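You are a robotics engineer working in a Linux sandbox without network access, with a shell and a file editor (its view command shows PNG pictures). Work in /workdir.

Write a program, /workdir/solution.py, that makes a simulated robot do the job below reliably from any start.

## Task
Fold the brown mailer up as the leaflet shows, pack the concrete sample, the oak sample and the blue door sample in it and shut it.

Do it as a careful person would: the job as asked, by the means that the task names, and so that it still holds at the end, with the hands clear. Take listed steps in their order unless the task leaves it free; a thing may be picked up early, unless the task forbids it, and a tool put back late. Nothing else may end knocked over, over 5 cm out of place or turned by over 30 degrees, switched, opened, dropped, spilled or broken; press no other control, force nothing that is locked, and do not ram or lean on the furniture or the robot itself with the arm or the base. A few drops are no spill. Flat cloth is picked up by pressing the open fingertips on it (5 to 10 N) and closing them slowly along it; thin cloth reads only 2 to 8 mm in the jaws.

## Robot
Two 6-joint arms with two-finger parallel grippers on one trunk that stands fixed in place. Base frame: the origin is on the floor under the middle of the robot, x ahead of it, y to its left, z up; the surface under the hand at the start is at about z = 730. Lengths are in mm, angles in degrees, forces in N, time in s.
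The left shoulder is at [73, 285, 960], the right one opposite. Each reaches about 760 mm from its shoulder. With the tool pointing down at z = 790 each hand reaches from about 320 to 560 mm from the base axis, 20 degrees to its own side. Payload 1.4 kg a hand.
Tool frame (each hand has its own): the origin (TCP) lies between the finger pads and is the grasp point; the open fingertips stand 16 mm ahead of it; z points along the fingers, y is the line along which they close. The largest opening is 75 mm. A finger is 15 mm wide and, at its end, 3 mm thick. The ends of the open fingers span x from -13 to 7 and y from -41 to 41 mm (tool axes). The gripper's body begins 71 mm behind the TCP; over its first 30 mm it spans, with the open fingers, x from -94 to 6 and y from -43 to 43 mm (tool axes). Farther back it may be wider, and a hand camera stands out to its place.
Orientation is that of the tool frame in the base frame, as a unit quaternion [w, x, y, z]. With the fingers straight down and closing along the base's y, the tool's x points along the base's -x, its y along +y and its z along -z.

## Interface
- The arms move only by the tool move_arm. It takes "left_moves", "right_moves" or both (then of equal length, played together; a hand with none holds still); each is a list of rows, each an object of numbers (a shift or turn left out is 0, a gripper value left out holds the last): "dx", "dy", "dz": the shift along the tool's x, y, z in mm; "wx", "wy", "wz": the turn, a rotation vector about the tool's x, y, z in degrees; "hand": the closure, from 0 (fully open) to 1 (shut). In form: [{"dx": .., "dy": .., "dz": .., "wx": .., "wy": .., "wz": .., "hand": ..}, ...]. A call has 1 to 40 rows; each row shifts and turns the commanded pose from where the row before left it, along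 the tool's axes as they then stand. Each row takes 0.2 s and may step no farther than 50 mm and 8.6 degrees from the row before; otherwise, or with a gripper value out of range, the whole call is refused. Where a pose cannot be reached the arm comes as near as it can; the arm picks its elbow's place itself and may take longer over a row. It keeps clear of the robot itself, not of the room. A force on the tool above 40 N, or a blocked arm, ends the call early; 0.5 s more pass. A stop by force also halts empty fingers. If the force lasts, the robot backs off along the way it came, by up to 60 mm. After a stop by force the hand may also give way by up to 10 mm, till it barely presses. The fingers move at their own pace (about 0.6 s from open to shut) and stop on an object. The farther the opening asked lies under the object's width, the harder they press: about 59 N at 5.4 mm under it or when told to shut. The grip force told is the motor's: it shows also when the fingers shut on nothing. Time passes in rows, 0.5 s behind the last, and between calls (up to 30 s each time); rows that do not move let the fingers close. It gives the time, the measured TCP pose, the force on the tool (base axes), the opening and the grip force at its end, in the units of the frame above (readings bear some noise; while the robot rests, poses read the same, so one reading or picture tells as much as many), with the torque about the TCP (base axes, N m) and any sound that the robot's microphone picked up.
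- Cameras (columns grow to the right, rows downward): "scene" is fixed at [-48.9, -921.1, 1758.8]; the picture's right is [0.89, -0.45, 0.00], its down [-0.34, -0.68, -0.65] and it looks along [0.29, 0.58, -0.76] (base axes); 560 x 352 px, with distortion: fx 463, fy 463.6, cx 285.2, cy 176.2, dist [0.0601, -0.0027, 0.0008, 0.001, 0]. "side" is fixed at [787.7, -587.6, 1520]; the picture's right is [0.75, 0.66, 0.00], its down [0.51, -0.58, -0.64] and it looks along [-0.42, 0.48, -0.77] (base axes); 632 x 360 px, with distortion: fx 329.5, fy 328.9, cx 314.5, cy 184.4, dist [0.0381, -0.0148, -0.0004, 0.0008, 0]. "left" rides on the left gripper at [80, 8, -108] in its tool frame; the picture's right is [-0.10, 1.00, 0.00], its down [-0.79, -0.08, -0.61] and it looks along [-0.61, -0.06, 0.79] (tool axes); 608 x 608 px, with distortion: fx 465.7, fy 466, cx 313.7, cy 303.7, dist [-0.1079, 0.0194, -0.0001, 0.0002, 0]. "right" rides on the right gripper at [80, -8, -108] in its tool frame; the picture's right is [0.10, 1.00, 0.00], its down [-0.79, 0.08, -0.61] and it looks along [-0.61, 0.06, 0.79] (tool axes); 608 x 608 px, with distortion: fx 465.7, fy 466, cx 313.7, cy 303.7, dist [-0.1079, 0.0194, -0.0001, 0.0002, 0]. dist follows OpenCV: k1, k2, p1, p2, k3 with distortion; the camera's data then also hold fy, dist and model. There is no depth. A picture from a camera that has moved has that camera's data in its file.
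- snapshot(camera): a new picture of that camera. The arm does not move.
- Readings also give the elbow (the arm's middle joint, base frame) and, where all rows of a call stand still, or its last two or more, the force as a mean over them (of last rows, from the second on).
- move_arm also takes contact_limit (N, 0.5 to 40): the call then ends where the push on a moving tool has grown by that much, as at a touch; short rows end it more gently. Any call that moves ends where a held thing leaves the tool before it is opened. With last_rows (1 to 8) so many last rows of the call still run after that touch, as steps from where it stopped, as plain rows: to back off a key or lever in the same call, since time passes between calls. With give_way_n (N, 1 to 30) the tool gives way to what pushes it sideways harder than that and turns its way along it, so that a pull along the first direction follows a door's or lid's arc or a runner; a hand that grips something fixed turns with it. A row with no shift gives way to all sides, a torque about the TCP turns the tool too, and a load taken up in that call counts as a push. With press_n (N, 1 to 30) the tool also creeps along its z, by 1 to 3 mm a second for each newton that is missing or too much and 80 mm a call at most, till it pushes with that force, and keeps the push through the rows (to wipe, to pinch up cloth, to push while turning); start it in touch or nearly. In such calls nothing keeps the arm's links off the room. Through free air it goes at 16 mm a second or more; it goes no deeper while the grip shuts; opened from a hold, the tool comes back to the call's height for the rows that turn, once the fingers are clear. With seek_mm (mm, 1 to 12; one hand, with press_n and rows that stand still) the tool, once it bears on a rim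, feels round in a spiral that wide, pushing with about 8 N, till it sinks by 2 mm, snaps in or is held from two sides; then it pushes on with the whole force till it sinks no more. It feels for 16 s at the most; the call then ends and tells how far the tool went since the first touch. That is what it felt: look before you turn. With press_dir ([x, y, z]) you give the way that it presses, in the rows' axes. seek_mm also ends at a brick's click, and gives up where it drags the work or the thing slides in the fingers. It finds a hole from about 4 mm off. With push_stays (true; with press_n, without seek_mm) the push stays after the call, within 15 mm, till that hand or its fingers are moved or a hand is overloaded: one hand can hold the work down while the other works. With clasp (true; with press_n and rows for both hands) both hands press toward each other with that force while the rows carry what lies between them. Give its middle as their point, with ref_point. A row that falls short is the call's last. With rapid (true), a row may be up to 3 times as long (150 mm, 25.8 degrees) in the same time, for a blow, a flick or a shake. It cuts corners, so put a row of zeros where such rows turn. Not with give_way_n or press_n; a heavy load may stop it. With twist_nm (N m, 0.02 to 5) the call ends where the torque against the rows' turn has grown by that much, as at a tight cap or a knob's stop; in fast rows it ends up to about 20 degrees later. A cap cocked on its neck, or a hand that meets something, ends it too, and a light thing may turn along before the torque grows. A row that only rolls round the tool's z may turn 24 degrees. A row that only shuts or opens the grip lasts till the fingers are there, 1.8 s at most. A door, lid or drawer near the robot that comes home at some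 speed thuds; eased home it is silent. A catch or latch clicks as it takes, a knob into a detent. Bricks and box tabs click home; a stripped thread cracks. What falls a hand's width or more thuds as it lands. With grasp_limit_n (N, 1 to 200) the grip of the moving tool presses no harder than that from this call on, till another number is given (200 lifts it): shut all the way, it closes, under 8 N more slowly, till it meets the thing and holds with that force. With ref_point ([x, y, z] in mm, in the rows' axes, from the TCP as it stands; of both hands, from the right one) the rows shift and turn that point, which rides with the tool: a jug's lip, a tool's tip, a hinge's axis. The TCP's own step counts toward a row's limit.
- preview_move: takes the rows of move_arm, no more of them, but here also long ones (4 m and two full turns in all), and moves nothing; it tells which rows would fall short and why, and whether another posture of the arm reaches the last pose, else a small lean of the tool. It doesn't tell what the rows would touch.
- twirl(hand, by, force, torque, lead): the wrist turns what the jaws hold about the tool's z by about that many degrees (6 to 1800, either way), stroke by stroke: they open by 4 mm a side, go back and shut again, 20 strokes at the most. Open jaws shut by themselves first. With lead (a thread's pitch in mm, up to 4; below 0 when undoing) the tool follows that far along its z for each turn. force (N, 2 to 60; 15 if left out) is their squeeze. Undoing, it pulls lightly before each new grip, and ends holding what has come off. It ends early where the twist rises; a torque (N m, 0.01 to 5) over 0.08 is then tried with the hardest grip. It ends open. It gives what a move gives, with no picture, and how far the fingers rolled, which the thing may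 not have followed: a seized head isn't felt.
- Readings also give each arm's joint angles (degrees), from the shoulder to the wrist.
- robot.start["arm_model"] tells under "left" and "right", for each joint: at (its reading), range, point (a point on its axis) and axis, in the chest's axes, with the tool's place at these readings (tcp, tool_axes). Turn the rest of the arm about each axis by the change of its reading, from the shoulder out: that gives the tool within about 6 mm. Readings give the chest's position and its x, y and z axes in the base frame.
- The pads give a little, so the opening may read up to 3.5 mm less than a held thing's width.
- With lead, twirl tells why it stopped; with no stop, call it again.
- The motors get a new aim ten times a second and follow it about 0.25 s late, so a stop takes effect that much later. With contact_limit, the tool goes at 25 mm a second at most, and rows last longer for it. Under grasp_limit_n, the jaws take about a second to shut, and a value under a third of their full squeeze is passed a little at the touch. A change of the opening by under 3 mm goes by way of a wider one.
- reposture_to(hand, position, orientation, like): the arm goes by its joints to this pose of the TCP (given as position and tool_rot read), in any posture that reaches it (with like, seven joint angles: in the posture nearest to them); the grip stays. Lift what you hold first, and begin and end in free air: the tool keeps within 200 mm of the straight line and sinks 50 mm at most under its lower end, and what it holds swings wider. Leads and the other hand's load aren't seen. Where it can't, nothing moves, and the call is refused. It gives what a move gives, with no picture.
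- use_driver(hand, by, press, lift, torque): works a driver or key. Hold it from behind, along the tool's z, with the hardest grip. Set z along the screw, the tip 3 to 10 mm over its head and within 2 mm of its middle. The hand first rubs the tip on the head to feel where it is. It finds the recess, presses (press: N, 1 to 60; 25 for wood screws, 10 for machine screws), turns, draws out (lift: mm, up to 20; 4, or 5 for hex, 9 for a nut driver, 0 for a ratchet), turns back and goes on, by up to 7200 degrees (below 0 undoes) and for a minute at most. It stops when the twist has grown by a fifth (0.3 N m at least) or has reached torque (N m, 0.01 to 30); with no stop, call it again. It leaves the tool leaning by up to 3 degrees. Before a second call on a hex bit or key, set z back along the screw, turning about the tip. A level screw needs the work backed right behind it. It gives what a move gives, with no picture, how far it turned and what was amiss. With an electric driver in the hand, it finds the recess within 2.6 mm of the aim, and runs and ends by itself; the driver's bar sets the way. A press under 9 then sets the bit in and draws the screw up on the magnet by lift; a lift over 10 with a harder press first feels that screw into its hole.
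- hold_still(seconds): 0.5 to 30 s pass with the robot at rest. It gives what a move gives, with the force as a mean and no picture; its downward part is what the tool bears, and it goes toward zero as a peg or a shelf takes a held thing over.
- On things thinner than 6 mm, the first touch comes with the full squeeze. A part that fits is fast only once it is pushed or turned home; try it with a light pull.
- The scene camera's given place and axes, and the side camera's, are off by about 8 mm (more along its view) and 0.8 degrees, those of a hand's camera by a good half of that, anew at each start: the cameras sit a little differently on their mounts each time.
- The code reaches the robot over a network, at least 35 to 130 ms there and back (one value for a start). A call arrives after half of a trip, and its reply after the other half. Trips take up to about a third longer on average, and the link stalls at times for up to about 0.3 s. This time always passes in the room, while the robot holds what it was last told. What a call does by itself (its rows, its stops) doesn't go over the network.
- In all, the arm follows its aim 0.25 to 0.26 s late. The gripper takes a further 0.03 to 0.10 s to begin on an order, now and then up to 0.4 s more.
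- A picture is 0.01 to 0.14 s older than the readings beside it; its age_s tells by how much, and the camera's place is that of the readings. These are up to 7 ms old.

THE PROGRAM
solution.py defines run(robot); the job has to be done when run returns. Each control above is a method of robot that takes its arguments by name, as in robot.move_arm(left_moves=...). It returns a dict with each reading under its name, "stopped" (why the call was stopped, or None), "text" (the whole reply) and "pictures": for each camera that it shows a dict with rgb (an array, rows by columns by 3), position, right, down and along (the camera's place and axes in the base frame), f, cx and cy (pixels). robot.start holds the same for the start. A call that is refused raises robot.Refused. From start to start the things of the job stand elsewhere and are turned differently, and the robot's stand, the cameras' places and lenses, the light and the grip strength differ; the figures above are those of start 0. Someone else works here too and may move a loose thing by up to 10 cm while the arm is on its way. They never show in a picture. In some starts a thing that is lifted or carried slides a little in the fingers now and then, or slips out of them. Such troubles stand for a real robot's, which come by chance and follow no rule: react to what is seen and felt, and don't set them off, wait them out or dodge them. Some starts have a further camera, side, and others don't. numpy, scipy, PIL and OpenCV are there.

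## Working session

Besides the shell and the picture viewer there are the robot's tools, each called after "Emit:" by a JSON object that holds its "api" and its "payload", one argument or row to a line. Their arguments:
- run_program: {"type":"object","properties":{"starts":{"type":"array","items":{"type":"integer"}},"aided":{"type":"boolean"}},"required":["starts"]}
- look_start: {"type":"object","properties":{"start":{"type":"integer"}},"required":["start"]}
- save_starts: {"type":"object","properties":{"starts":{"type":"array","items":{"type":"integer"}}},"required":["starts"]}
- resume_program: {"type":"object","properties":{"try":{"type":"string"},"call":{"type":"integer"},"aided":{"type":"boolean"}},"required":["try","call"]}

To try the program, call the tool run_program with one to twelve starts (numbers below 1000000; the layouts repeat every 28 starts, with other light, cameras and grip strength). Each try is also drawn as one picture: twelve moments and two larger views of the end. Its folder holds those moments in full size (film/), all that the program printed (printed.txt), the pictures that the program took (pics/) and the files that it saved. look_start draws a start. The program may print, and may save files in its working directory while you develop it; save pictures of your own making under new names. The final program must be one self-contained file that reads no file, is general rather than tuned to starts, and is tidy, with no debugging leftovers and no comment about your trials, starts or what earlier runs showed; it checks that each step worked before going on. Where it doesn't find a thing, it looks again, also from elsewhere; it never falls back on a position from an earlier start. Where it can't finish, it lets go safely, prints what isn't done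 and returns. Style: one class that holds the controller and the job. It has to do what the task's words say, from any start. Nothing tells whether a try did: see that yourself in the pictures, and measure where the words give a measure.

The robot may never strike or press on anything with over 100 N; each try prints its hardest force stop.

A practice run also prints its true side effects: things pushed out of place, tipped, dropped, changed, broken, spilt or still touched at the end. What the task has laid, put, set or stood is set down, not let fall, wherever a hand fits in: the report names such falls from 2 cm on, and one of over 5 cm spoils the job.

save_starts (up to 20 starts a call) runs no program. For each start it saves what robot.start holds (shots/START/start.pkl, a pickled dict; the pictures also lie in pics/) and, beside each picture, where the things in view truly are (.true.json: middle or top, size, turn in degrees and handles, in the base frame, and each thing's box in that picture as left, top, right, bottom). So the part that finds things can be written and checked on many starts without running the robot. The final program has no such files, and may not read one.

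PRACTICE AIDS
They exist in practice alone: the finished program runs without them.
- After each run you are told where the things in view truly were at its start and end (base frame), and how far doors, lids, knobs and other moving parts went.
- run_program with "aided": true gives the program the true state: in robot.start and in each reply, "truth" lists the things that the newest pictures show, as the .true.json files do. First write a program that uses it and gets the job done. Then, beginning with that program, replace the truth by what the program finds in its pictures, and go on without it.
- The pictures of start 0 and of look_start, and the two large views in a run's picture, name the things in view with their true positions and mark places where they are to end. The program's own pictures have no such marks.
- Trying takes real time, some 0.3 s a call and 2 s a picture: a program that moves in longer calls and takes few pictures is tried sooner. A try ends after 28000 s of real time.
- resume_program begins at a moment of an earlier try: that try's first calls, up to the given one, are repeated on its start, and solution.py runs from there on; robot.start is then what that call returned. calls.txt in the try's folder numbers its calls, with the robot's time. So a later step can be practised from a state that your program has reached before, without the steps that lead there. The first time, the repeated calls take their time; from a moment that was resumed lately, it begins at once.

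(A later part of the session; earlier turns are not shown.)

```bash
cd /workdir; ls; ls dev; wc -l dev/*.py; cat dev/core.py
```

```text
dev
pics
runs
shots
solution.py
start0
t1.py
t2.py
base.py
build.py
cal1.py
cal2.py
cal3.py
core.py
ctl.py
devx.py
e1.py
e2.py
e3.py
e4.py
e5.py
e6.py
e7.py
e8.py
e9.py
flat.py
geo.py
k1.py
k2.py
kin.py
lay.py
model.py
mont.py
o1.py
p1.py
vis.py
   33 dev/base.py
    5 dev/build.py
   16 dev/cal1.py
   44 dev/cal2.py
   55 dev/cal3.py
  162 dev/core.py
  161 dev/ctl.py
  120 dev/devx.py
   35 dev/e1.py
   31 dev/e2.py
    4 dev/e3.py
   18 dev/e4.py
   18 dev/e5.py
   22 dev/e6.py
   24 dev/e7.py
   15 dev/e8.py
   13 dev/e9.py
   57 dev/flat.py
  114 dev/geo.py
   12 dev/k1.py
   17 dev/k2.py
   40 dev/kin.py
   20 dev/lay.py
  137 dev/model.py
   15 dev/mont.py
    8 dev/o1.py
    9 dev/p1.py
   35 dev/vis.py
 1240 total
import numpy as np
import cv2
from scipy.ndimage import gaussian_filter, map_coordinates
from scipy.spatial.transform import Rotation

HANDS = ("left", "right")
JOINTS = [0, 1, 3, 4, 5, 6]
TABLE = 730.0
CARD = 3.0
TIP = np.array([0.0, 0.0, 16.0])
EX, EY, EZ = np.eye(3)


def unit(v):
    v = np.asarray(v, float)
    return v / np.linalg.norm(v)


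def rot(axis, degrees):
    x, y, z = axis
    k = np.array([[0, -z, y], [z, 0, -x], [-y, x, 0]])
    a = np.radians(degrees)
    return np.eye(3) + np.sin(a) * k + (1 - np.cos(a)) * (k @ k)


def from_rotvec(v):
    angle = np.linalg.norm(v)
    return rot(np.asarray(v) / angle, angle) if angle > 1e-12 else np.eye(3)


def to_rotvec(m):
    v = np.array([m[2, 1] - m[1, 2], m[0, 2] - m[2, 0], m[1, 0] - m[0, 1]]) / 2
    s, c = np.linalg.norm(v), (np.trace(m) - 1) / 2
    if c < -0.9:
        return np.degrees(Rotation.from_matrix(m).as_rotvec())
    return np.degrees(v * (np.arctan2(s, c) / s if s > 1e-12 else 1.0))


def from_quat(q):
    return Rotation.from_quat([q[1], q[2], q[3], q[0]]).as_matrix()


def nearest_rotation(m):
    u, _, v = np.linalg.svd(m)
    return u @ v


def tool_axes(z, x):
    """The tool orientation whose fingers point along z, with the camera's side toward x."""
    z = unit(z)
    x = unit(np.asarray(x, float) - z * np.dot(x, z))
    return np.column_stack([x, np.cross(z, x), z])


def cross(a, b):
    return np.stack([a[..., 1] * b[..., 2] - a[..., 2] * b[..., 1],
                     a[..., 2] * b[..., 0] - a[..., 0] * b[..., 2],
                     a[..., 0] * b[..., 1] - a[..., 1] * b[..., 0]], -1)


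# Errors of an arm: joint zeros (6), camera turn and shift (3, 3), base turn and shift (3, 3),
# joint give per N m of weight (6).
ERROR_MEAN = np.r_[np.zeros(18), 0, 0.035, 0.015, 0.3, 0.45, 0.1]
ERROR_SPREAD = np.r_[0.6, 0.8, 0.7, 2.0, 2.0, 3.0, [0.4] * 3, [3.5] * 3, 0.5, 1.0, 0.1, [15.0] * 3,
                     0.001, 0.015, 0.02, 0.15, 0.25, 0.1]
PLAY = np.array([0, 0, 0, 0.11, 0.1, 0.05])
SOFTNESS = 1 / np.array([5.0, 5.3, 6.0, 0.32, 0.23, 0.19])
LINK_KG = np.array([1.3, 0.9, 0.45, 0.4, 0.65])


def make_arm(model, chest):
    axes = np.array(model["axis"])[JOINTS]
    return dict(at=np.array(model["at"])[JOINTS], range=np.array(model["range"])[JOINTS],
                point=np.array(model["point"])[JOINTS] + chest,
                axis=axes / np.linalg.norm(axes, axis=1)[:, None],
                tcp=np.array(model["tcp"]) + chest,
                tool=nearest_rotation(np.array(model["tool_axes"]).T), error=ERROR_MEAN.copy())


def forward(arm, q):
    """TCP, tool axes, joint points and joint axes as the motors would read them."""
    turn, shift = np.eye(3), np.zeros(3)
    points, axes = np.empty((6, 3)), np.empty((6, 3))
    for k in range(6):
        points[k], axes[k] = turn @ arm["point"][k] + shift, turn @ arm["axis"][k]
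        turn = turn @ rot(arm["axis"][k], q[k] - arm["at"][k])
        shift = points[k] - turn @ arm["point"][k]
    return turn @ arm["tcp"] + shift, turn @ arm["tool"], points, axes


def weight_torque(tcp, tool, points, axes):
    centres = np.vstack([(points[1:4] + points[2:5]) / 2, points[5], tcp + tool @ [-40, 0, -95]])
    torque = np.zeros(6)
    for k, (kg, centre) in enumerate(zip(LINK_KG, centres)):
        arm, axis = centre - points[:k + 2], axes[:k + 2]
        torque[:k + 2] -= 9.81e-3 * kg * (axis[:, 0] * arm[:, 1] - axis[:, 1] * arm[:, 0])
    return torque


def true_forward(arm, q, error=None):
    """As forward, but where the arm really is."""
    e = arm["error"] if error is None else error
    torque = weight_torque(*forward(arm, q))
    tcp, tool, points, axes = forward(arm, q + e[:6] + e[18:24] * torque + PLAY * np.tanh(torque / 0.03))
    turn = from_rotvec(e[12:15])
    shift = arm["point"][0] + e[15:18] - turn @ arm["point"][0]
    return turn @ tcp + shift, turn @ tool, points @ turn.T + shift, axes @ turn.T


def inverse(arm, tcp, tool, seed, model=true_forward, steps=40):
    """Joint readings that bring the tool to a pose, and what is left over in mm."""
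    q = np.array(seed, float)
    low, high = arm["range"][:, 0] + 1.5, arm["range"][:, 1] - 1.5
    for _ in range(steps):
        at, axes_now, points, axes = model(arm, q)
        miss = np.r_[tcp - at, 120 * np.radians(to_rotvec(tool @ axes_now.T))]
        if np.linalg.norm(miss) < 0.05:
            break
        jac = np.vstack([cross(axes, at - points).T, 120 * axes.T])
        pull = jac.T @ miss
        jac[:, ((q <= low) & (pull < 0)) | ((q >= high) & (pull > 0))] = 0
        step = np.degrees(np.linalg.solve(jac.T @ jac + 30 * np.eye(6), jac.T @ miss))
        if np.abs(step).max() < 0.002:
            break
        q = np.clip(q + step * min(1, 25 / np.abs(step).max()), low, high)
    return q, np.linalg.norm(miss)


def make_camera(picture):
    return dict(rgb=picture.get("rgb"), at=np.array(picture["position"], float),
                axes=nearest_rotation(np.column_stack([picture["right"], picture["down"], picture["along"]])),
                f=np.array([picture["f"], picture.get("fy", picture["f"])]),
                c=np.array([picture["cx"], picture["cy"]]),
                dist=np.array(picture.get("dist", np.zeros(5)), float))


def project(cam, points):
    local = (np.asarray(points, float) - cam["at"]) @ cam["axes"]
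    depth = np.maximum(local[..., 2], 1e-3)
    x, y = local[..., 0] / depth, local[..., 1] / depth
    k1, k2, p1, p2, k3 = cam["dist"]
    r2 = np.minimum(x * x + y * y, 1.8)
    gain = 1 + r2 * (k1 + r2 * (k2 + r2 * k3))
    return np.stack([x * gain + 2 * p1 * x * y + p2 * (r2 + 2 * x * x),
                     y * gain + p1 * (r2 + 2 * y * y) + 2 * p2 * x * y], -1) * cam["f"] + cam["c"]


def rays(cam, pixels):
    k = np.array([[cam["f"][0], 0, cam["c"][0]], [0, cam["f"][1], cam["c"][1]], [0, 0, 1]])
    flat = cv2.undistortPoints(np.asarray(pixels, float).reshape(-1, 1, 2), k, cam["dist"]).reshape(-1, 2)
    return np.c_[flat, np.ones(len(flat))] @ cam["axes"].T


def on_level(cam, pixels, z):
    ray = rays(cam, pixels)
    return cam["at"] + ray * ((z - cam["at"][2]) / ray[:, 2])[:, None]


def moved(cam, x, about=None):
    turn = from_rotvec(x[:3])
    about = cam["at"] if about is None else about
    return dict(cam, axes=turn @ cam["axes"], at=about + turn @ (cam["at"] - about) + x[3:6])
```

```bash
cd /workdir; cat dev/model.py; cat dev/ctl.py
```

```text
# The blank, in its own frame: x from the floor's middle toward the lid, y to the left, z up from the table.
# Each panel: parent, a point on its crease, the crease's axis, and its outline while flat.
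HINGE_Z = CARD / 2


def blank_panels():
    def both(half):
        return half + [(x, -y) for x, y in reversed(half)]

    panels = {
        "floor": (None, (0, 0), None, both([(-61.5, 103.4), (61.5, 103.4)])),
        "front": ("floor", (-61.5, 0), EY, both([(-123.3, 1), (-126.5, 7.8), (-134.2, 11), (-134.2, 100),
                                                 (-61.5, 100)])),
        "back": ("floor", (61.5, 0), -EY, both([(61.5, 100), (134.3, 100)])),
        "lid": ("back", (134.3, 0), -EY, both([(134.3, 92.5), (254, 92.5)])),
        "tuck": ("lid", (254, 0), -EY, both([(254, 87.2), (296, 87.2), (308, 84), (316.5, 75.5), (319.7, 64)])),
    }
    ear = [(64.5, 100), (64.5, 152.4), (68.2, 156.4), (116.8, 156.4), (129.8, 131.9), (131.8, 100)]
    for side, s in (("left", 1), ("right", -1)):
        for name, parent, y, outline in (
                ("front ear", "front", 100, [(-x, y) for x, y in reversed(ear)]),
                ("back ear", "back", 100, ear),
                ("outer", "floor", 103.4, [(-62.6, 103.4), (-62.6, 176.2), (62.6, 176.2), (62.6, 103.4)]),
                ("top", side + " outer", 176.3, [(-58.6, 176.3), (-58.4, 183.3), (58.4, 183.3), (58.6, 176.3)]),
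                ("inner", side + " top", 183.3, [(-58.4, 183.3), (-55.7, 252.9), (55.7, 252.9), (58.4, 183.3)]),
                ("wing", "lid", 92.5, [(136.5, 92.5), (137, 100.4), (148.8, 122.9), (165, 139.9), (186.5, 155.4),
                                       (224.3, 155.4), (246, 92.5)])):
            panels[side + " " + name] = (parent, (0, s * y), s * EX, [(x, s * y) for x, y in outline][::s])
    return {name: dict(parent=parent, point=np.array([*point, HINGE_Z]), axis=axis, outline=np.array(outline, float))
            for name, (parent, point, axis, outline) in panels.items()}


PANELS = blank_panels()


def panel_frames(angles):
    """Turn and shift of each panel, in the blank's frame, for these crease angles."""
    frames = {}
    for name, panel in PANELS.items():
        if panel["parent"] is None:
            frames[name] = np.eye(3), np.zeros(3)
        else:
            turn, shift = frames[panel["parent"]]
            fold = turn @ rot(panel["axis"], angles.get(name, 0.0))
            frames[name] = fold, turn @ panel["point"] + shift - fold @ panel["point"]
    return frames


def box_frame(pose):
    return rot(EZ, pose[2]), np.array([pose[0], pose[1], TABLE])


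def flat_rim():
    """Points on the flat blank's outline, with their outward normals."""
    points, normals = [], []
    for panel in PANELS.values():
        outline = panel["outline"]
        for a, b in zip(outline, np.roll(outline, -1, 0)):
            length = np.linalg.norm(b - a)
            if length < 9:
                continue
            along = (b - a) / length
            normal = np.array([-along[1], along[0]])
            for point in a + along * np.linspace(2.5, length - 2.5, max(int(length / 4), 1))[:, None]:
                beyond = tuple(point + 5 * normal)
                covered = any(cv2.pointPolygonTest(p["outline"].astype(np.float32), beyond, True) > -1.5
                              for p in PANELS.values())
                if not covered and not (abs(point[1]) > 250 and 18 < abs(point[0]) < 47):
                    points.append([*point, CARD])
                    normals.append([*normal, 0])
    return np.array(points), np.array(normals)


def brownness(rgb):
    f = rgb.astype(np.float32)
    return (f[..., 0] - f[..., 1]) / (f[..., 0] + f[..., 1] + 30)


def find_edges(cam, points, tangents, outward, reach):
    """Where the picture passes from card to mat near each point: pixel, normal and whether it was found."""
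    if "brown" not in cam:
        cam["brown"] = gaussian_filter(brownness(cam["rgb"]), 0.7)
        cam["red"] = gaussian_filter(cam["rgb"][..., 0].astype(np.float32) - 0.75 * cam["rgb"][..., 1], 0.6)
    pixel = project(cam, points)
    along = project(cam, points + tangents) - pixel
    normal = np.c_[-along[:, 1], along[:, 0]]
    normal /= np.maximum(np.linalg.norm(normal, axis=1), 1e-9)[:, None]
    normal *= np.where(((project(cam, points + outward) - pixel) * normal).sum(1) < 0, -1, 1)[:, None]
    offsets = np.arange(-reach - 4, reach + 4.01, 0.5)
    line = pixel[:, None] + normal[:, None] * offsets[None, :, None]
    brown, red = (map_coordinates(cam[k], [line[..., 1], line[..., 0]], order=1, cval=np.nan)
                  for k in ("brown", "red"))
    drop = red[:, 6:-10] - red[:, 10:-6]
    drop = np.where((brown[:, :-16] > 0.04) & (brown[:, 16:] < 0) & np.isfinite(drop), drop, 0)
    offsets = offsets[8:-8]
    best = np.argmax(drop * np.exp(-0.5 * (offsets / reach) ** 2), 1)
    rows = np.arange(len(best))
    found = (drop[rows, best] > 5) & (best > 0) & (best < len(offsets) - 1)
    best = np.clip(best, 1, len(offsets) - 2)
    before, peak, after = drop[rows, best - 1], drop[rows, best], drop[rows, best + 1]
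    fine = np.clip(0.5 * (before - after) / np.minimum(before - 2 * peak + after, -1e-6), -0.5, 0.5)
    return pixel + normal * (offsets[best] + 0.5 * fine)[:, None], normal, found


def jacobian(function, x, step=0.01):
    value = function(x)
    return value, np.column_stack([(function(x + d) - value) / step for d in np.eye(len(x)) * step])


def place_camera(cam, pose, reaches, spread=(4.0, 20.0)):
    """Fit a camera's place to the flat blank lying at a pose. Gives the camera, its information and the match."""
    turn, shift = box_frame(pose)
    points, normals = RIM[0] @ turn.T + shift, RIM[1] @ turn.T
    tangents = cross(normals, EZ)
    find_edges(cam, points[:1], tangents[:1], normals[:1], 1)
    x = np.zeros(6)
    for reach in reaches:
        target, normal, found = find_edges(moved(cam, x), points, tangents, normals, reach)
        if found.sum() < 20:
            return cam, None, 0
        scale = max(reach / 5, 0.5)
        prior = np.diag(np.repeat(1 / np.array(spread) ** 2, 3)) * 4 * scale ** 2

        def miss(x):
            return ((project(moved(cam, x), points[found]) - target[found]) * normal[found]).sum(1)

        for _ in range(4):
            error, jac = jacobian(miss, x)
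            weight = 1 / (1 + (error / scale) ** 2)
            information = jac.T @ (jac * weight[:, None])
            x = x - np.linalg.solve(information + prior, jac.T @ (weight * error) + prior @ x)
    return moved(cam, x), information, int((np.abs(miss(x)) < 1).sum())


RIM = flat_rim()


class Controller:
    def __init__(self, robot):
        self.robot = robot
        self.now = dict(robot.start)
        chest = np.array(robot.start["chest position"])
        self.arms = {h: make_arm(robot.start["arm_model"][h], chest) for h in HANDS}
        self.command = {h: self.read_pose(h) for h in HANDS}
        self.aim = {h: self.joints(h) for h in HANDS}
        self.lean = {h: np.zeros(6) for h in HANDS}
        self.push = {h: np.zeros(3) for h in HANDS}
        self.sights = []
        self.poses = []
        self.box = None

    # ---- readings
    def joints(self, hand):
        return np.array(self.now[hand + "_joint angles"])[JOINTS]

    def read_pose(self, hand):
        return np.array(self.now[hand + "_position"], float), from_quat(self.now[hand + "_tool_rot"])

    def correction(self, hand, q, error=None):
        read, read_axes = forward(self.arms[hand], q)[:2]
        true, true_axes = true_forward(self.arms[hand], q, error)[:2]
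        turn = true_axes @ read_axes.T
        return turn, true - turn @ read, read_axes

    def true_pose(self, hand):
        turn, shift, _ = self.correction(hand, self.joints(hand))
        tcp, tool = self.read_pose(hand)
        return turn @ tcp + shift, turn @ tool

    def true_camera(self, hand, q, cam, error=None):
        e = self.arms[hand]["error"] if error is None else error
        turn, shift, tool = self.correction(hand, q, e)
        return dict(cam, at=turn @ (cam["at"] + tool @ e[9:12]) + shift,
                    axes=turn @ from_rotvec(tool @ e[6:9]) @ cam["axes"])

    def picture(self, camera):
        return make_camera(self.robot.snapshot(camera=camera)["pictures"][camera])

    # ---- motion
    def play(self, paths, grips=None, **options):
        """Send one row for each joint posture in the paths."""
        count = max(len(path) for path in paths.values())
        for first in range(0, count, 40):
            rows = {}
            for hand, path in paths.items():
                rows[hand] = []
                for i in range(first, min(first + 40, count)):
                    self.aim[hand] = path[min(i, len(path) - 1)]
                    tcp, tool = forward(self.arms[hand], self.aim[hand])[:2]
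                    last, last_tool = self.command[hand]
                    step = np.r_[last_tool.T @ (tcp - last), to_rotvec(last_tool.T @ tool)]
                    row = dict(zip(("dx", "dy", "dz", "wx", "wy", "wz"), map(float, step)))
                    if grips and grips.get(hand) is not None:
                        grip = np.atleast_1d(grips[hand])
                        row["hand"] = float(grip[min(i, len(grip) - 1)])
                    rows[hand].append(row)
                    self.command[hand] = tcp, tool
            reply = self.robot.move_arm(**{h + "_moves": r for h, r in rows.items()}, **options)
            self.now.update(reply)
            if reply["stopped"]:
                for hand in paths:
                    self.command[hand] = self.read_pose(hand)
                    self.aim[hand] = self.joints(hand)
                return False
        return True

    def joint_path(self, hand, goal, start=None, step=40.0, turn=7.5):
        arm = self.arms[hand]
        start = self.aim[hand] if start is None else start
        poses = [forward(arm, start + (goal - start) * u)[:2] for u in np.linspace(0, 1, 9)]
        need = max(max(np.linalg.norm(a[0] - b[0]) / step, np.linalg.norm(to_rotvec(a[1].T @ b[1])) / turn)
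                   for a, b in zip(poses, poses[1:]))
        return [start + (goal - start) * u for u in np.linspace(0, 1, int(8 * need) + 2)[1:]]

    def solve(self, hand, tip, tool, seed=None):
        return inverse(self.arms[hand], tip - tool @ TIP, tool, self.aim[hand] if seed is None else seed)

    def tip_path(self, hand, way, step=30.0, turn=7.0):
        """Joint postures that carry the fingertips straight through these poses, pushing with these forces."""
        arm, q = self.arms[hand], self.aim[hand]
        rest = q - self.lean[hand]
        tcp, tool = true_forward(arm, rest)[:2]
        tip, push, path = tcp + tool @ TIP, self.push[hand], []
        for next_tip, next_tool, next_push in way:
            spin = to_rotvec(tool.T @ next_tool)
            count = int(max(np.linalg.norm(next_tip - tip) / step, np.linalg.norm(spin) / turn,
                            np.linalg.norm(next_push - push) / 4) * 0.999) + 1
            for u in np.arange(1, count + 1) / count:
                place = tip + (next_tip - tip) * u
                rest, miss = self.solve(hand, place, tool @ from_rotvec(spin * u), rest)
                if miss > 3:
                    print("MISS", hand, np.round(place), round(miss, 1), np.round(rest))
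                points, axes = true_forward(arm, rest)[2:]
                torque = cross(axes, place - points) @ (push + (next_push - push) * u) / 1000
                self.lean[hand] = torque * (SOFTNESS + arm["error"][18:24])
                path += self.joint_path(hand, rest + self.lean[hand], q, 48.0, 8.3)
                q = path[-1]
            tip, tool, push = next_tip, next_tool, next_push
        self.push[hand] = push
        return path

    def synchronise(self, hand):
        """Make the commanded pose known exactly."""
        tcp, tool = forward(self.arms[hand], self.aim[hand])[:2]
        x, y, z, w = Rotation.from_matrix(tool).as_quat()
        self.now.update(self.robot.reposture_to(hand=hand, position=[float(v) for v in tcp],
                                                orientation=[float(w), float(x), float(y), float(z)],
                                                like=[float(v) for v in np.insert(self.aim[hand], 2, 0)]))
        self.command[hand] = tcp, tool

    # ---- calibration
    def sight(self, hand, reaches):
        cam, q = self.picture(hand), self.joints(hand)
        seen, information, match = place_camera(self.true_camera(hand, q, cam), self.box, reaches)
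        if match < 40:
            return False
        turn, shift = box_frame(self.box)
        both = np.kron(np.eye(2), turn)
        tcp, _, points, axes = forward(self.arms[hand], q)
        jitter = 0.06 * np.vstack([axes.T, np.radians(cross(axes, cam["at"] - points)).T])
        noise = 0.8 * np.linalg.inv(information + 1e-4 * np.eye(6)) + jitter @ jitter.T
        self.sights.append(dict(hand=hand, q=q, cam=dict(at=cam["at"], axes=cam["axes"]), pose=len(self.poses) - 1,
                                at=turn.T @ (seen["at"] - shift), axes=turn.T @ seen["axes"], match=match,
                                whiten=np.linalg.inv(np.linalg.cholesky(both.T @ noise @ both))))
        return True

    def calibrate(self):
        """Fit both arms' errors and the blank's poses to all sights so far."""
        x = np.r_[self.arms["left"]["error"], self.arms["right"]["error"], np.ravel(self.poses)]
        mean = np.r_[ERROR_MEAN, ERROR_MEAN, np.ravel(self.poses)]
        weight = 1 / np.r_[ERROR_SPREAD, ERROR_SPREAD, np.tile([50, 50, 20], len(self.poses))] ** 2
        for _ in range(2):
            normal, pull = np.diag(weight), weight * (x - mean)
            for i, hand in enumerate(HANDS):
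                arm, used = self.arms[hand], np.arange(24) + 24 * i
                error, jac = jacobian(lambda e: (true_forward(arm, arm["at"], e)[0] - arm["tcp"]) / 4.0, x[used])
                normal[np.ix_(used, used)] += jac.T @ jac
                pull[used] += jac.T @ error
            for s in self.sights:
                used = np.r_[np.arange(24) + 24 * HANDS.index(s["hand"]), 48 + 3 * s["pose"] + np.arange(3)]

                def miss(y):
                    cam = self.true_camera(s["hand"], s["q"], s["cam"], y[:24])
                    turn, shift = box_frame(y[24:])
                    return s["whiten"] @ np.r_[to_rotvec(turn.T @ cam["axes"] @ s["axes"].T),
                                               turn.T @ (cam["at"] - shift) - s["at"]]

                error, jac = jacobian(miss, x[used])
                s["miss"] = np.linalg.norm(error)
                trust = min(1.0, 6 / s["miss"]) ** 2 if _ else 1.0
                normal[np.ix_(used, used)] += trust * jac.T @ jac
                pull[used] += trust * jac.T @ error
            x = x - np.linalg.solve(normal, pull)
        self.arms["left"]["error"], self.arms["right"]["error"] = x[:24], x[24:48]
        self.poses = list(x[48:].reshape(-1, 3))
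        self.box = self.poses[-1].copy()
```

```bash
cd /workdir; cat dev/devx.py; cat dev/build.py; cat dev/geo.py; cat dev/p1.py
```

```text
import pickle, time, os
np.set_printoptions(suppress=True, linewidth=200, precision=1)
SHORT = {'front wall': 'front', 'back wall': 'back', 'lid': 'lid', 'tuck flap': 'tuck'}
for _s in ('left', 'right'):
    for _a, _b in (('front ear', 'front ear'), ('back ear', 'back ear'), ('outer wall', 'outer'), ('wall top', 'top'), ('inner wall', 'inner'), ('lid wing', 'wing')):
        SHORT[_s + ' ' + _a] = _s + ' ' + _b
DOWN = tool_axes([0, 0, -1], [-1, 0, 0])
NOM = {'': (0, 0), ' back wall': (98, 0), ' front wall': (-98, 0), ' left back ear': (96.5, 127.7), ' right back ear': (96.5, -127.7), ' left front ear': (-96.6, 127.7), ' right front ear': (-96.6, -127.7), ' left inner wall': (0, 219.2), ' right inner wall': (0, -219.2), ' left outer wall': (0, 140), ' right outer wall': (0, -140), ' lid': (194.3, 0)}


class Dev(Controller):
    offs = {}; LOG = []

    def play(s, paths, grips=None, **kw):
        ok = Controller.play(s, paths, grips, **kw)
        if ok: s.LOG.append({h: (s.aim[h].copy(), s.joints(h), s.now[h + '_contact_force'], s.now[h + '_ft_torque']) for h in HANDS})
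        return ok

    def tangles(s):
        return {SHORT[t['name'][13:]]: t['now'] for t in s.now.get('truth', []) if t['name'][13:] in SHORT}

    def tbox(s):
        for t in s.now.get('truth', []):
            if t['name'] == 'brown mailer': return np.array([t['centre'][0], t['centre'][1], (t['yaw'] + 270) % 360 - 180]), t['centre'][2], t['tilt']

    def picture(s, camera):
        r = s.robot.snapshot(camera=camera)
        if 'truth' in r: s.now['truth'] = r['truth']
        return make_camera(r['pictures'][camera])

    def tipb(s, h):
        tcp, tool = s.true_pose(h); R, t = box_frame(s.box); return R.T @ (tcp + tool @ (TIP + s.offs.get(h, 0)) - t)

    def rep(s, tag, h=None):
        o = [tag, 't%.0f' % s.now['time']]
        for h in ([h] if h else HANDS):
            tcp, tool = true_forward(s.arms[h], s.aim[h] - s.lean[h])[:2]; R, t = box_frame(s.box)
            o += [h[0], s.tipb(h), 'e', s.tipb(h) - R.T @ (tcp + tool @ (TIP + s.offs.get(h, 0)) - t), 'F', R.T @ s.now[h + '_contact_force'], 'w', s.now[h + '_grip_width']]
        a = {k.replace('left', 'L').replace('right', 'R').replace(' ', ''): round(v) for k, v in s.tangles().items() if abs(v) > 0.5}
        tb = s.tbox()
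        print(*o, ' '.join('%s=%d' % kv for kv in a.items()), *(() if tb is None else (tb[0] - s.box, tb[1], tb[2])), s.now.get('stopped') or '', *[l for l in s.now['text'].split('\n') if 'sound' in l or 'heard' in l or 'click' in l])

    def B(s, p, z, x, off=(0, 0, 0), push=(0, 0, 0)):
        R, t = box_frame(s.box); T = R @ tool_axes(z, x); s.off = np.array(off, float); return R @ np.array(p, float) + t - T @ s.off, T, R @ np.array(push, float)

    def go(s, h, way, grip=None, step=30, turn=7, tag=None, **kw):
        way = [way] if isinstance(way, tuple) else way
        ok = s.play({h: s.tip_path(h, [s.B(*w) for w in way], step, turn)}, {h: grip}, **kw)
        s.offs[h] = s.off
        if tag is not None: s.rep(tag, h)
        return ok

    def fly(s, h, w, grip=None, tag=None):
        tip, tool, _ = s.B(*w); q, miss = s.solve(h, tip, tool, s.arms[h]['at'])
        if miss > 2: print('FLY MISS', h, w, miss, q)
        s.play({h: s.joint_path(h, q)}, {h: grip})
        if tag is not None: s.rep(tag, h)

    def home(s, hands=HANDS, grip=1):
        s.play({h: s.joint_path(h, s.solve(h, np.array([290, 300 if h == 'left' else -300, 990.]), DOWN, s.arms[h]['at'])[0]) for h in hands}, {h: grip for h in hands})

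    def wait(s, t):
        s.now.update(s.robot.hold_still(seconds=t))

    def devcal(s, n=7):
        s.box = s.tbox()[0]; s.poses = [s.box.copy()]; rng = np.random.default_rng(1)
        s.home()
        for h in HANDS: s.synchronise(h)
        for h, sg in (('right', -1), ('left', 1)):
            K = s.arms[h]; k = 0
            while k < n:
                p = np.array([rng.uniform(250, 520), rng.uniform(-380, 80) if h == 'right' else rng.uniform(-200, 150), rng.uniform(785, 900)])
                az = np.degrees(np.arctan2(p[1] - sg * 300, p[0] - 60))
                R = rot(EZ, az) @ rot(EY, -rng.uniform(-10, 45)) @ rot(EX, rng.uniform(-30, 30)) @ rot(EZ, -85 + 170 * k / (n - 1)) @ DOWN
                q, e1 = inverse(K, p, R, s.aim[h], forward)
                if e1 > .5 or (q < K['range'][:, 0] + 8).any() or (q > K['range'][:, 1] - 8).any() or q[2] < 20: continue
                cam = p + R @ [80, 0, -108]; v = R @ unit([-.3, 0, .95]); hit = cam + v * (733 - cam[2]) / v[2]
                if v[2] > -.5 or np.linalg.norm(hit[:2] - s.box[:2] - [60, 0]) > 190 or cam[2] < 900 or cam[0] < 210: continue
                path = s.joint_path(h, q)
                if min(forward(K, w)[0][2] for w in path) < 775: continue
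                s.play({h: path + [q]}); k += 1
                if s.sight(h, (50, 40, 25, 14, 8, 5, 3, 3)): s.calibrate()
            s.home([h])
        print('cal', s.box, s.tbox(), [(x['match'], round(x['miss'], 1)) for x in s.sights]); print(s.arms['left']['error']); print(s.arms['right']['error'])

    def dump(s, name):
        d = {k: v for k, v in s.__dict__.items() if k not in ('robot', 'now')}
        pickle.dump(d, open(name + '.pkl', 'wb')); pickle.dump(s.LOG, open('log.pkl', 'wb')); print('DUMP', name, s.now['time'])


def resume(robot):
    import base64, zlib
    d = Dev.__new__(Dev); d.__dict__.update(pickle.loads(zlib.decompress(base64.b64decode(STATE)))); d.robot = robot; d.now = dict(robot.start)
    if 'lean' not in d.__dict__: d.lean = {h: np.zeros(6) for h in HANDS}; d.push = {h: np.zeros(3) for h in HANDS}
    return d


def _lift(d, h, H, u, r, angs, tilt=10, N=14, side=1, out=0):
    H = np.array(H, float); u = np.array(u, float); a = np.radians(tilt); v = np.cross(EZ, u) * side
    Z = -u * np.sin(a) - EZ * np.cos(a) - v * np.tan(np.radians(out)); T = tool_axes(Z, v)
    O = (2, 37.5 * np.sign(T[:, 1] @ u), 0)
    d.fly(h, (H + u * (r + 10) + 60 * EZ, Z, v, O), grip=0)
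    d.go(h, (H + u * (r + 4) + 8 * EZ, Z, v, O))
    d.go(h, (H + u * (r + 3) + 1.5 * EZ, Z, v, O, (0, 0, -1)), tag='down')
    z0 = d.tipb(h)[2]
    d.go(h, [(H + u * r + z0 * EZ, Z, v, O, -u * N / 2 - EZ), (H + u * r + z0 * EZ, Z, v, O, -u * N - 3 * EZ)], step=3, tag='in')
    for ang in angs:
        t = np.radians(ang); w = u * np.cos(t) + EZ * np.sin(t)
        d.go(h, (H + w * r + z0 * EZ, Z, v, O, -w * N), step=8, tag='arc %d' % ang)
    d.go(h, (H + w * (r + 12) + z0 * EZ, Z, v, O), step=10, tag='off')


def _arc(H, u, r, Z, X, off=4):
    H = np.array(H, float); u = np.array(u, float)
    def P(ang, r=r, push=0):
        t = np.radians(ang); n = -u * np.sin(t) + EZ * np.cos(t)
        return (H + 1.5 * EZ + r * (u * np.cos(t) + EZ * np.sin(t)) - off * n, Z, X, (0, 0, 0), n * push)
    return P
import sys,base64,zlib,os
os.chdir('/workdir/dev')
src=''.join(open(f).read() for f in ['core.py','model.py','ctl.py','devx.py',sys.argv[1]])
if len(sys.argv)>2: src+='\nSTATE=%r\n'%base64.b64encode(zlib.compress(open(sys.argv[2],'rb').read())).decode()
compile(src,'s','exec'); open('/workdir/solution.py','w').write(src)
import os
exec(open('/workdir/dev/core.py').read()); exec(open('/workdir/dev/model.py').read())
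from scipy.ndimage import distance_transform_edt
np.set_printoptions(suppress=True,linewidth=220,precision=1)
G0=np.array([-140.,-110,-290]); RES=2.0; GN=(135,111,180)
def hand_occ(w):
    x,y,z=np.meshgrid(*[G0[i]+RES*np.arange(GN[i]) for i in range(3)],indexing='ij'); s=-z; ay=abs(y)
    back=np.interp(s,[0,5,56,58,77],[-3,-12,-50,-90,-94]); th=np.interp(s,[0,28,66,77],[3,6.3,22,24])
    o=(s>=0)&(s<=77)&(x<=6.5)&(x>=back)&(ay>=w/2-0.5)&(ay<=w/2+th)
    o|=(s>=77)&(s<=112)&(x<=6.5)&(x>=-94)&(ay<=np.where(s<87,50,45))
    o|=(s>=110)&(s<=290)&((x+44)**2+y**2<=np.where(s<200,30,42)**2)
    o|=(abs(s-132)<=7)&(x>-44)&(x<85)&(ay<=12)
    o|=((x-86)**2+(s-131)**2+np.maximum(ay-8,0)**2<=18**2)
    return o
_S={}
def hand_sdf(w):
    if w not in _S:
        f=f'/tmp/sdf{w}.npy'
        if not os.path.exists(f):
            o=hand_occ(w); np.save(f,((distance_transform_edt(~o)-distance_transform_edt(o)+np.where(o,.5,-.5))*RES).astype(np.float32))
        _S[w]=np.load(f)
    return _S[w]
def sdf(loc,w=0):
    S=hand_sdf(w); i=np.rint((loc-G0.astype(np.float32))/RES).astype(np.int32); j=np.clip(i,0,np.array(GN)-1)
    return S[j[...,0],j[...,1],j[...,2]]+np.abs(i-j).max(-1)*RES
def hand_pts(w=0,n=500):
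    S=hand_sdf(w); i=np.argwhere((S<0)&(S>-1.5)); P=G0+RES*i
    keep=[np.argmax(P[:,2])]; d=np.linalg.norm(P-P[keep[0]],axis=1)
    for _ in range(n): keep.append(np.argmax(d)); d=np.minimum(d,np.linalg.norm(P-P[keep[-1]],axis=1))
    return P[keep]
HP={}
def hp(w):
    if w not in HP: HP[w]=hand_pts(w)
    return HP[w]
def fast_ik(hand,tip,T):
    """tip (...,3), T (...,3,3) world -> q, margin (deg; reach counted as elbow margin)"""
    z,x=T[...,2],T[...,0]; W=tip-(166.3+16)*z-44*x-np.array([60,300 if hand=='left' else -300,960.])
    az=np.arctan2(W[...,1],W[...,0]); r=np.stack([np.cos(az),np.sin(az),0*az],-1); t=np.stack([-np.sin(az),np.cos(az),0*az],-1)
    yaw=np.arcsin(np.clip((z*t).sum(-1),-1,1)); psi=np.arctan2(-z[...,2],(z*r).sum(-1))
    x0=-np.sin(psi)[...,None]*r-np.cos(psi)[...,None]*EZ; roll=np.arctan2((cross(x0,x)*z).sum(-1),(x0*x).sum(-1))
    R=np.hypot(W[...,0],W[...,1])-20-74*np.cos(psi); H=W[...,2]+74*np.sin(psi); D=np.hypot(R,H); a,b=264.,252.24
    c=(a*a+b*b-D*D)/(2*a*b); inner=np.degrees(np.arccos(np.clip(c,-1,1))); q3=90+(103.76-inner)
    q2=np.degrees(np.arctan2(R,H)-np.arccos(np.clip((a*a+D*D-b*b)/(2*a*D),-1,1)))
    q=np.stack([np.degrees(az),q2,q3,np.degrees(psi)-q2-q3+90,90+np.degrees(yaw),np.degrees(roll)],-1)
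    m=np.minimum(q-[-148,-88,2,-88,2,-118],[148,118,175,88,178,118]-q)
    m[...,2]=np.minimum(m[...,2],(a+b-D)*0.8)
    return q,m.min(-1)
def tools(hx,hy,phi):
    z=np.stack([np.tan(np.radians(hx)),np.tan(np.radians(hy)),-np.ones_like(hx,float)],-1); z=z/np.linalg.norm(z,axis=-1,keepdims=True)
    v=np.stack([np.cos(np.radians(phi)),np.sin(np.radians(phi)),0*phi],-1)
    x=v-(z-EZ)*((z*v).sum(-1)/(1-z[...,2]))[...,None]
    return np.stack([x,cross(z,x),z],-1)
def sample_panel(o,step=7):
    P=[]
    for a,b in zip(o,np.roll(o,-1,0)): P+=list(a+(b-a)*np.linspace(0,1,int(np.linalg.norm(b-a)/4)+2)[:-1,None])
    lo,hi=o.min(0),o.max(0)
    for x in np.arange(lo[0]+step/2,hi[0],step):
        for y in np.arange(lo[1]+step/2,hi[1],step):
            if cv2.pointPolygonTest(o.astype(np.float32),(float(x),float(y)),True)>2: P.append([x,y])
    return np.c_[P,np.full(len(P),1.5)]
PP={k:sample_panel(p['outline'],9) for k,p in PANELS.items()}
def card_pts(ang):
    F=panel_frames(ang); return np.vstack([PP[k]@F[k][0].T+F[k][1] for k in PP]),np.concatenate([[k]*len(PP[k]) for k in PP])
TIPS=np.array([[x,y*sg,z] for x,y,z in ((6.5,2.5,0),(-3,2.5,0),(-12,3.5,-5)) for sg in (1,-1)])
def touch(panel,xy,ang,T,gap=0,face=-1):
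    """tip centre so that the shut tip touches the panel's outer (face -1) side"""
    R,t=panel_frames(ang)[panel]; n=-face*R[:,2]; c=R@np.array([*xy,0 if face<0 else 3])+t
    o=np.einsum('...ij,kj->...ki',T,TIPS); return c-n*((o@n).max(-1)+gap)[...,None]
def clearance(tip,T,pts,w=0,smin=14):
    """worst shortfall against the wanted clearance; tip (N,3), T (N,3,3)"""
    out=np.empty(len(tip)); arg=np.empty(len(tip),int); near=np.linalg.norm(pts-tip.mean(0),axis=1)<300; idx=np.nonzero(near)[0]; P=pts[near].astype(np.float32)
    for k in range(0,len(tip),300):
        loc=np.matmul(P[None]-tip[k:k+300,None].astype(np.float32),T[k:k+300].astype(np.float32))
        d=sdf(loc,w)-1.5; s=np.linalg.norm(loc,axis=-1); d=np.where(s<smin,50,d-np.clip(0.08*(s-25),-1,7))
        out[k:k+300]=d.min(1); arg[k:k+300]=idx[d.argmin(1)]
    return out,arg
def table_gap(tip,T,w=0):
    H=hp(w); H=H[H[:,2]<-25]; return (tip[:,None,2]+T[:,2]@H.T-np.clip(0.12*(-H[:,2]-20),0,12)).min(1)
def world(pose,tip,T):
    R,t=box_frame(pose); return tip@R.T+t,R@T
def beam_gap(tipw,Tw,w=0):
    H=hp(w)[::3]; P=tipw[:,None]+np.einsum('nij,kj->nki',Tw,H)
    return np.maximum(P[...,0]-130,np.maximum(870-P[...,2],P[...,2]-919)).min(1)-20
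def plan(hand,poses,knots,other=None,grid=None,smooth=0.06,w=0,want=None,verbose=True):
    """knots: (tipfun(T), angles); DP over tool orientations"""
    hx,hy,ph=[a.ravel().astype(float) for a in np.meshgrid(*(grid or (np.arange(-50,51,10),np.arange(-50,51,10),np.arange(0,360,15))),indexing='ij')]
    T=tools(hx,hy,ph); C=[];info=[];I=[]
    for k,(f,ang,*rest) in enumerate(knots):
        tip=f(T)+np.zeros((len(T),3)); m=np.min([fast_ik(hand,*world(p,tip,T))[1] for p in poses],0); tg=table_gap(tip,T,w)
        i=np.nonzero((m>3)&(tg>-3))[0]; i=i[beam_gap(*world(poses[0],tip[i],T[i]),w)>0] if len(i) else i
        if not len(i): print('knot',k,'no pose',m.max()); return
        pts,names=card_pts(ang)
        if rest and rest[0]: keep=~np.isin(names,rest[0]); pts,names=pts[keep],names[keep]
        cl,arg=clearance(tip[i],T[i],pts,w); oc=np.full(len(i),99.) if other is None else clearance(tip[i],T[i],other,w)[0]-20
        cost=np.maximum(3-cl,0)**2*.3+np.maximum(-cl,0)*4+np.maximum(-oc,0)*2+np.maximum(14-m[i],0)**2*.1+np.maximum(2-tg[i],0)**2+0.001*(hx[i]**2+hy[i]**2)
        b=np.argsort(cost)[:900]; I.append(i[b]); C.append(cost[b]); info.append((tip[i][b],m[i][b],cl[b],names[arg[b]],tg[i][b],oc[b],fast_ik(hand,*world(poses[0],tip[i][b],T[i][b]))[0]))
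    acc=C[0]; back=[]
    for k in range(1,len(knots)):
        tr=T[I[k]].reshape(-1,9)@T[I[k-1]].reshape(-1,9).T; d=np.degrees(np.arccos(np.clip((tr-1)/2,-1,1)))
        d=d+1000*(abs(info[k][6][:,5,None]-info[k-1][6][None,:,5])>120)
        tot=acc[None]+smooth*d+smooth*0.05*d*d; back.append(tot.argmin(1)); acc=tot.min(1)+C[k]
    j=[acc.argmin()]
    for b in back[::-1]: j.append(b[j[-1]])
    j=j[::-1]
    if verbose:
        for k,a in enumerate(j):
            n=I[k][a]; t,m,cl,nm,tg,oc,q=[v[a] for v in info[k]]; print(k,t,(int(hx[n]),int(hy[n]),int(ph[n])),'m%.0f cl%.0f %s tg%.0f oc%.0f'%(m,cl,nm,tg,oc),np.round(q))
    print('cost %.1f'%acc.min()); return [(hx[I[k][a]],hy[I[k][a]],ph[I[k][a]]) for k,a in enumerate(j)]
def holder(tip,o,w=0):
    return hp(w)@tools(*map(np.array,o)).T+tip
if __name__=='__main__':
    import pickle
    st=pickle.load(open('../shots/0/start.pkl','rb')); A=make_arm(st['arm_model']['right'],np.array(st['chest position']))
    T=tools(np.array(20.),np.array(30.),np.array(200.)); print(T,np.linalg.det(T)); tip=np.array([400,-200,750.]); q,m=fast_ik('right',tip,T); print(q,m,forward(A,q)[0]+T@TIP, inverse(A,tip-T@TIP,T,A['at'],forward))
from geo import *
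def K(panel,xy,skip=None,**a):
    a={k.replace('_',' '):v for k,v in a.items()}
    return (lambda T:touch(panel,xy,a,T),a,skip)
if __name__=='__main__':
  P=[(400,-170,-90),(440,-170,-90),(370,-170,-90)]
  H=holder(np.array([-95,0,3.]),(25.,15.,270.))
  print(fast_ik('left',*world(P[0],np.array([-95,0,3.]),tools(np.array(25.),np.array(15.),np.array(270.)))))
  plan('right',P,[(lambda T:np.array([318,0,3.5]),{'tuck':12},['tuck']),K('tuck',(312,0),['tuck'],tuck=35),K('tuck',(305,0),['tuck'],tuck=30,lid=15,back=20),K('tuck',(285,0),tuck=15,lid=25,back=48),K('lid',(240,0),tuck=10,lid=25,back=62),K('lid',(200,0),tuck=10,lid=18,back=75),K('lid',(160,0),tuck=10,lid=10,back=88),K('back',(122,0),back=110,lid=5),K('back',(122,0),back=140),K('back',(122,0),back=175)],smooth=0.2)
```

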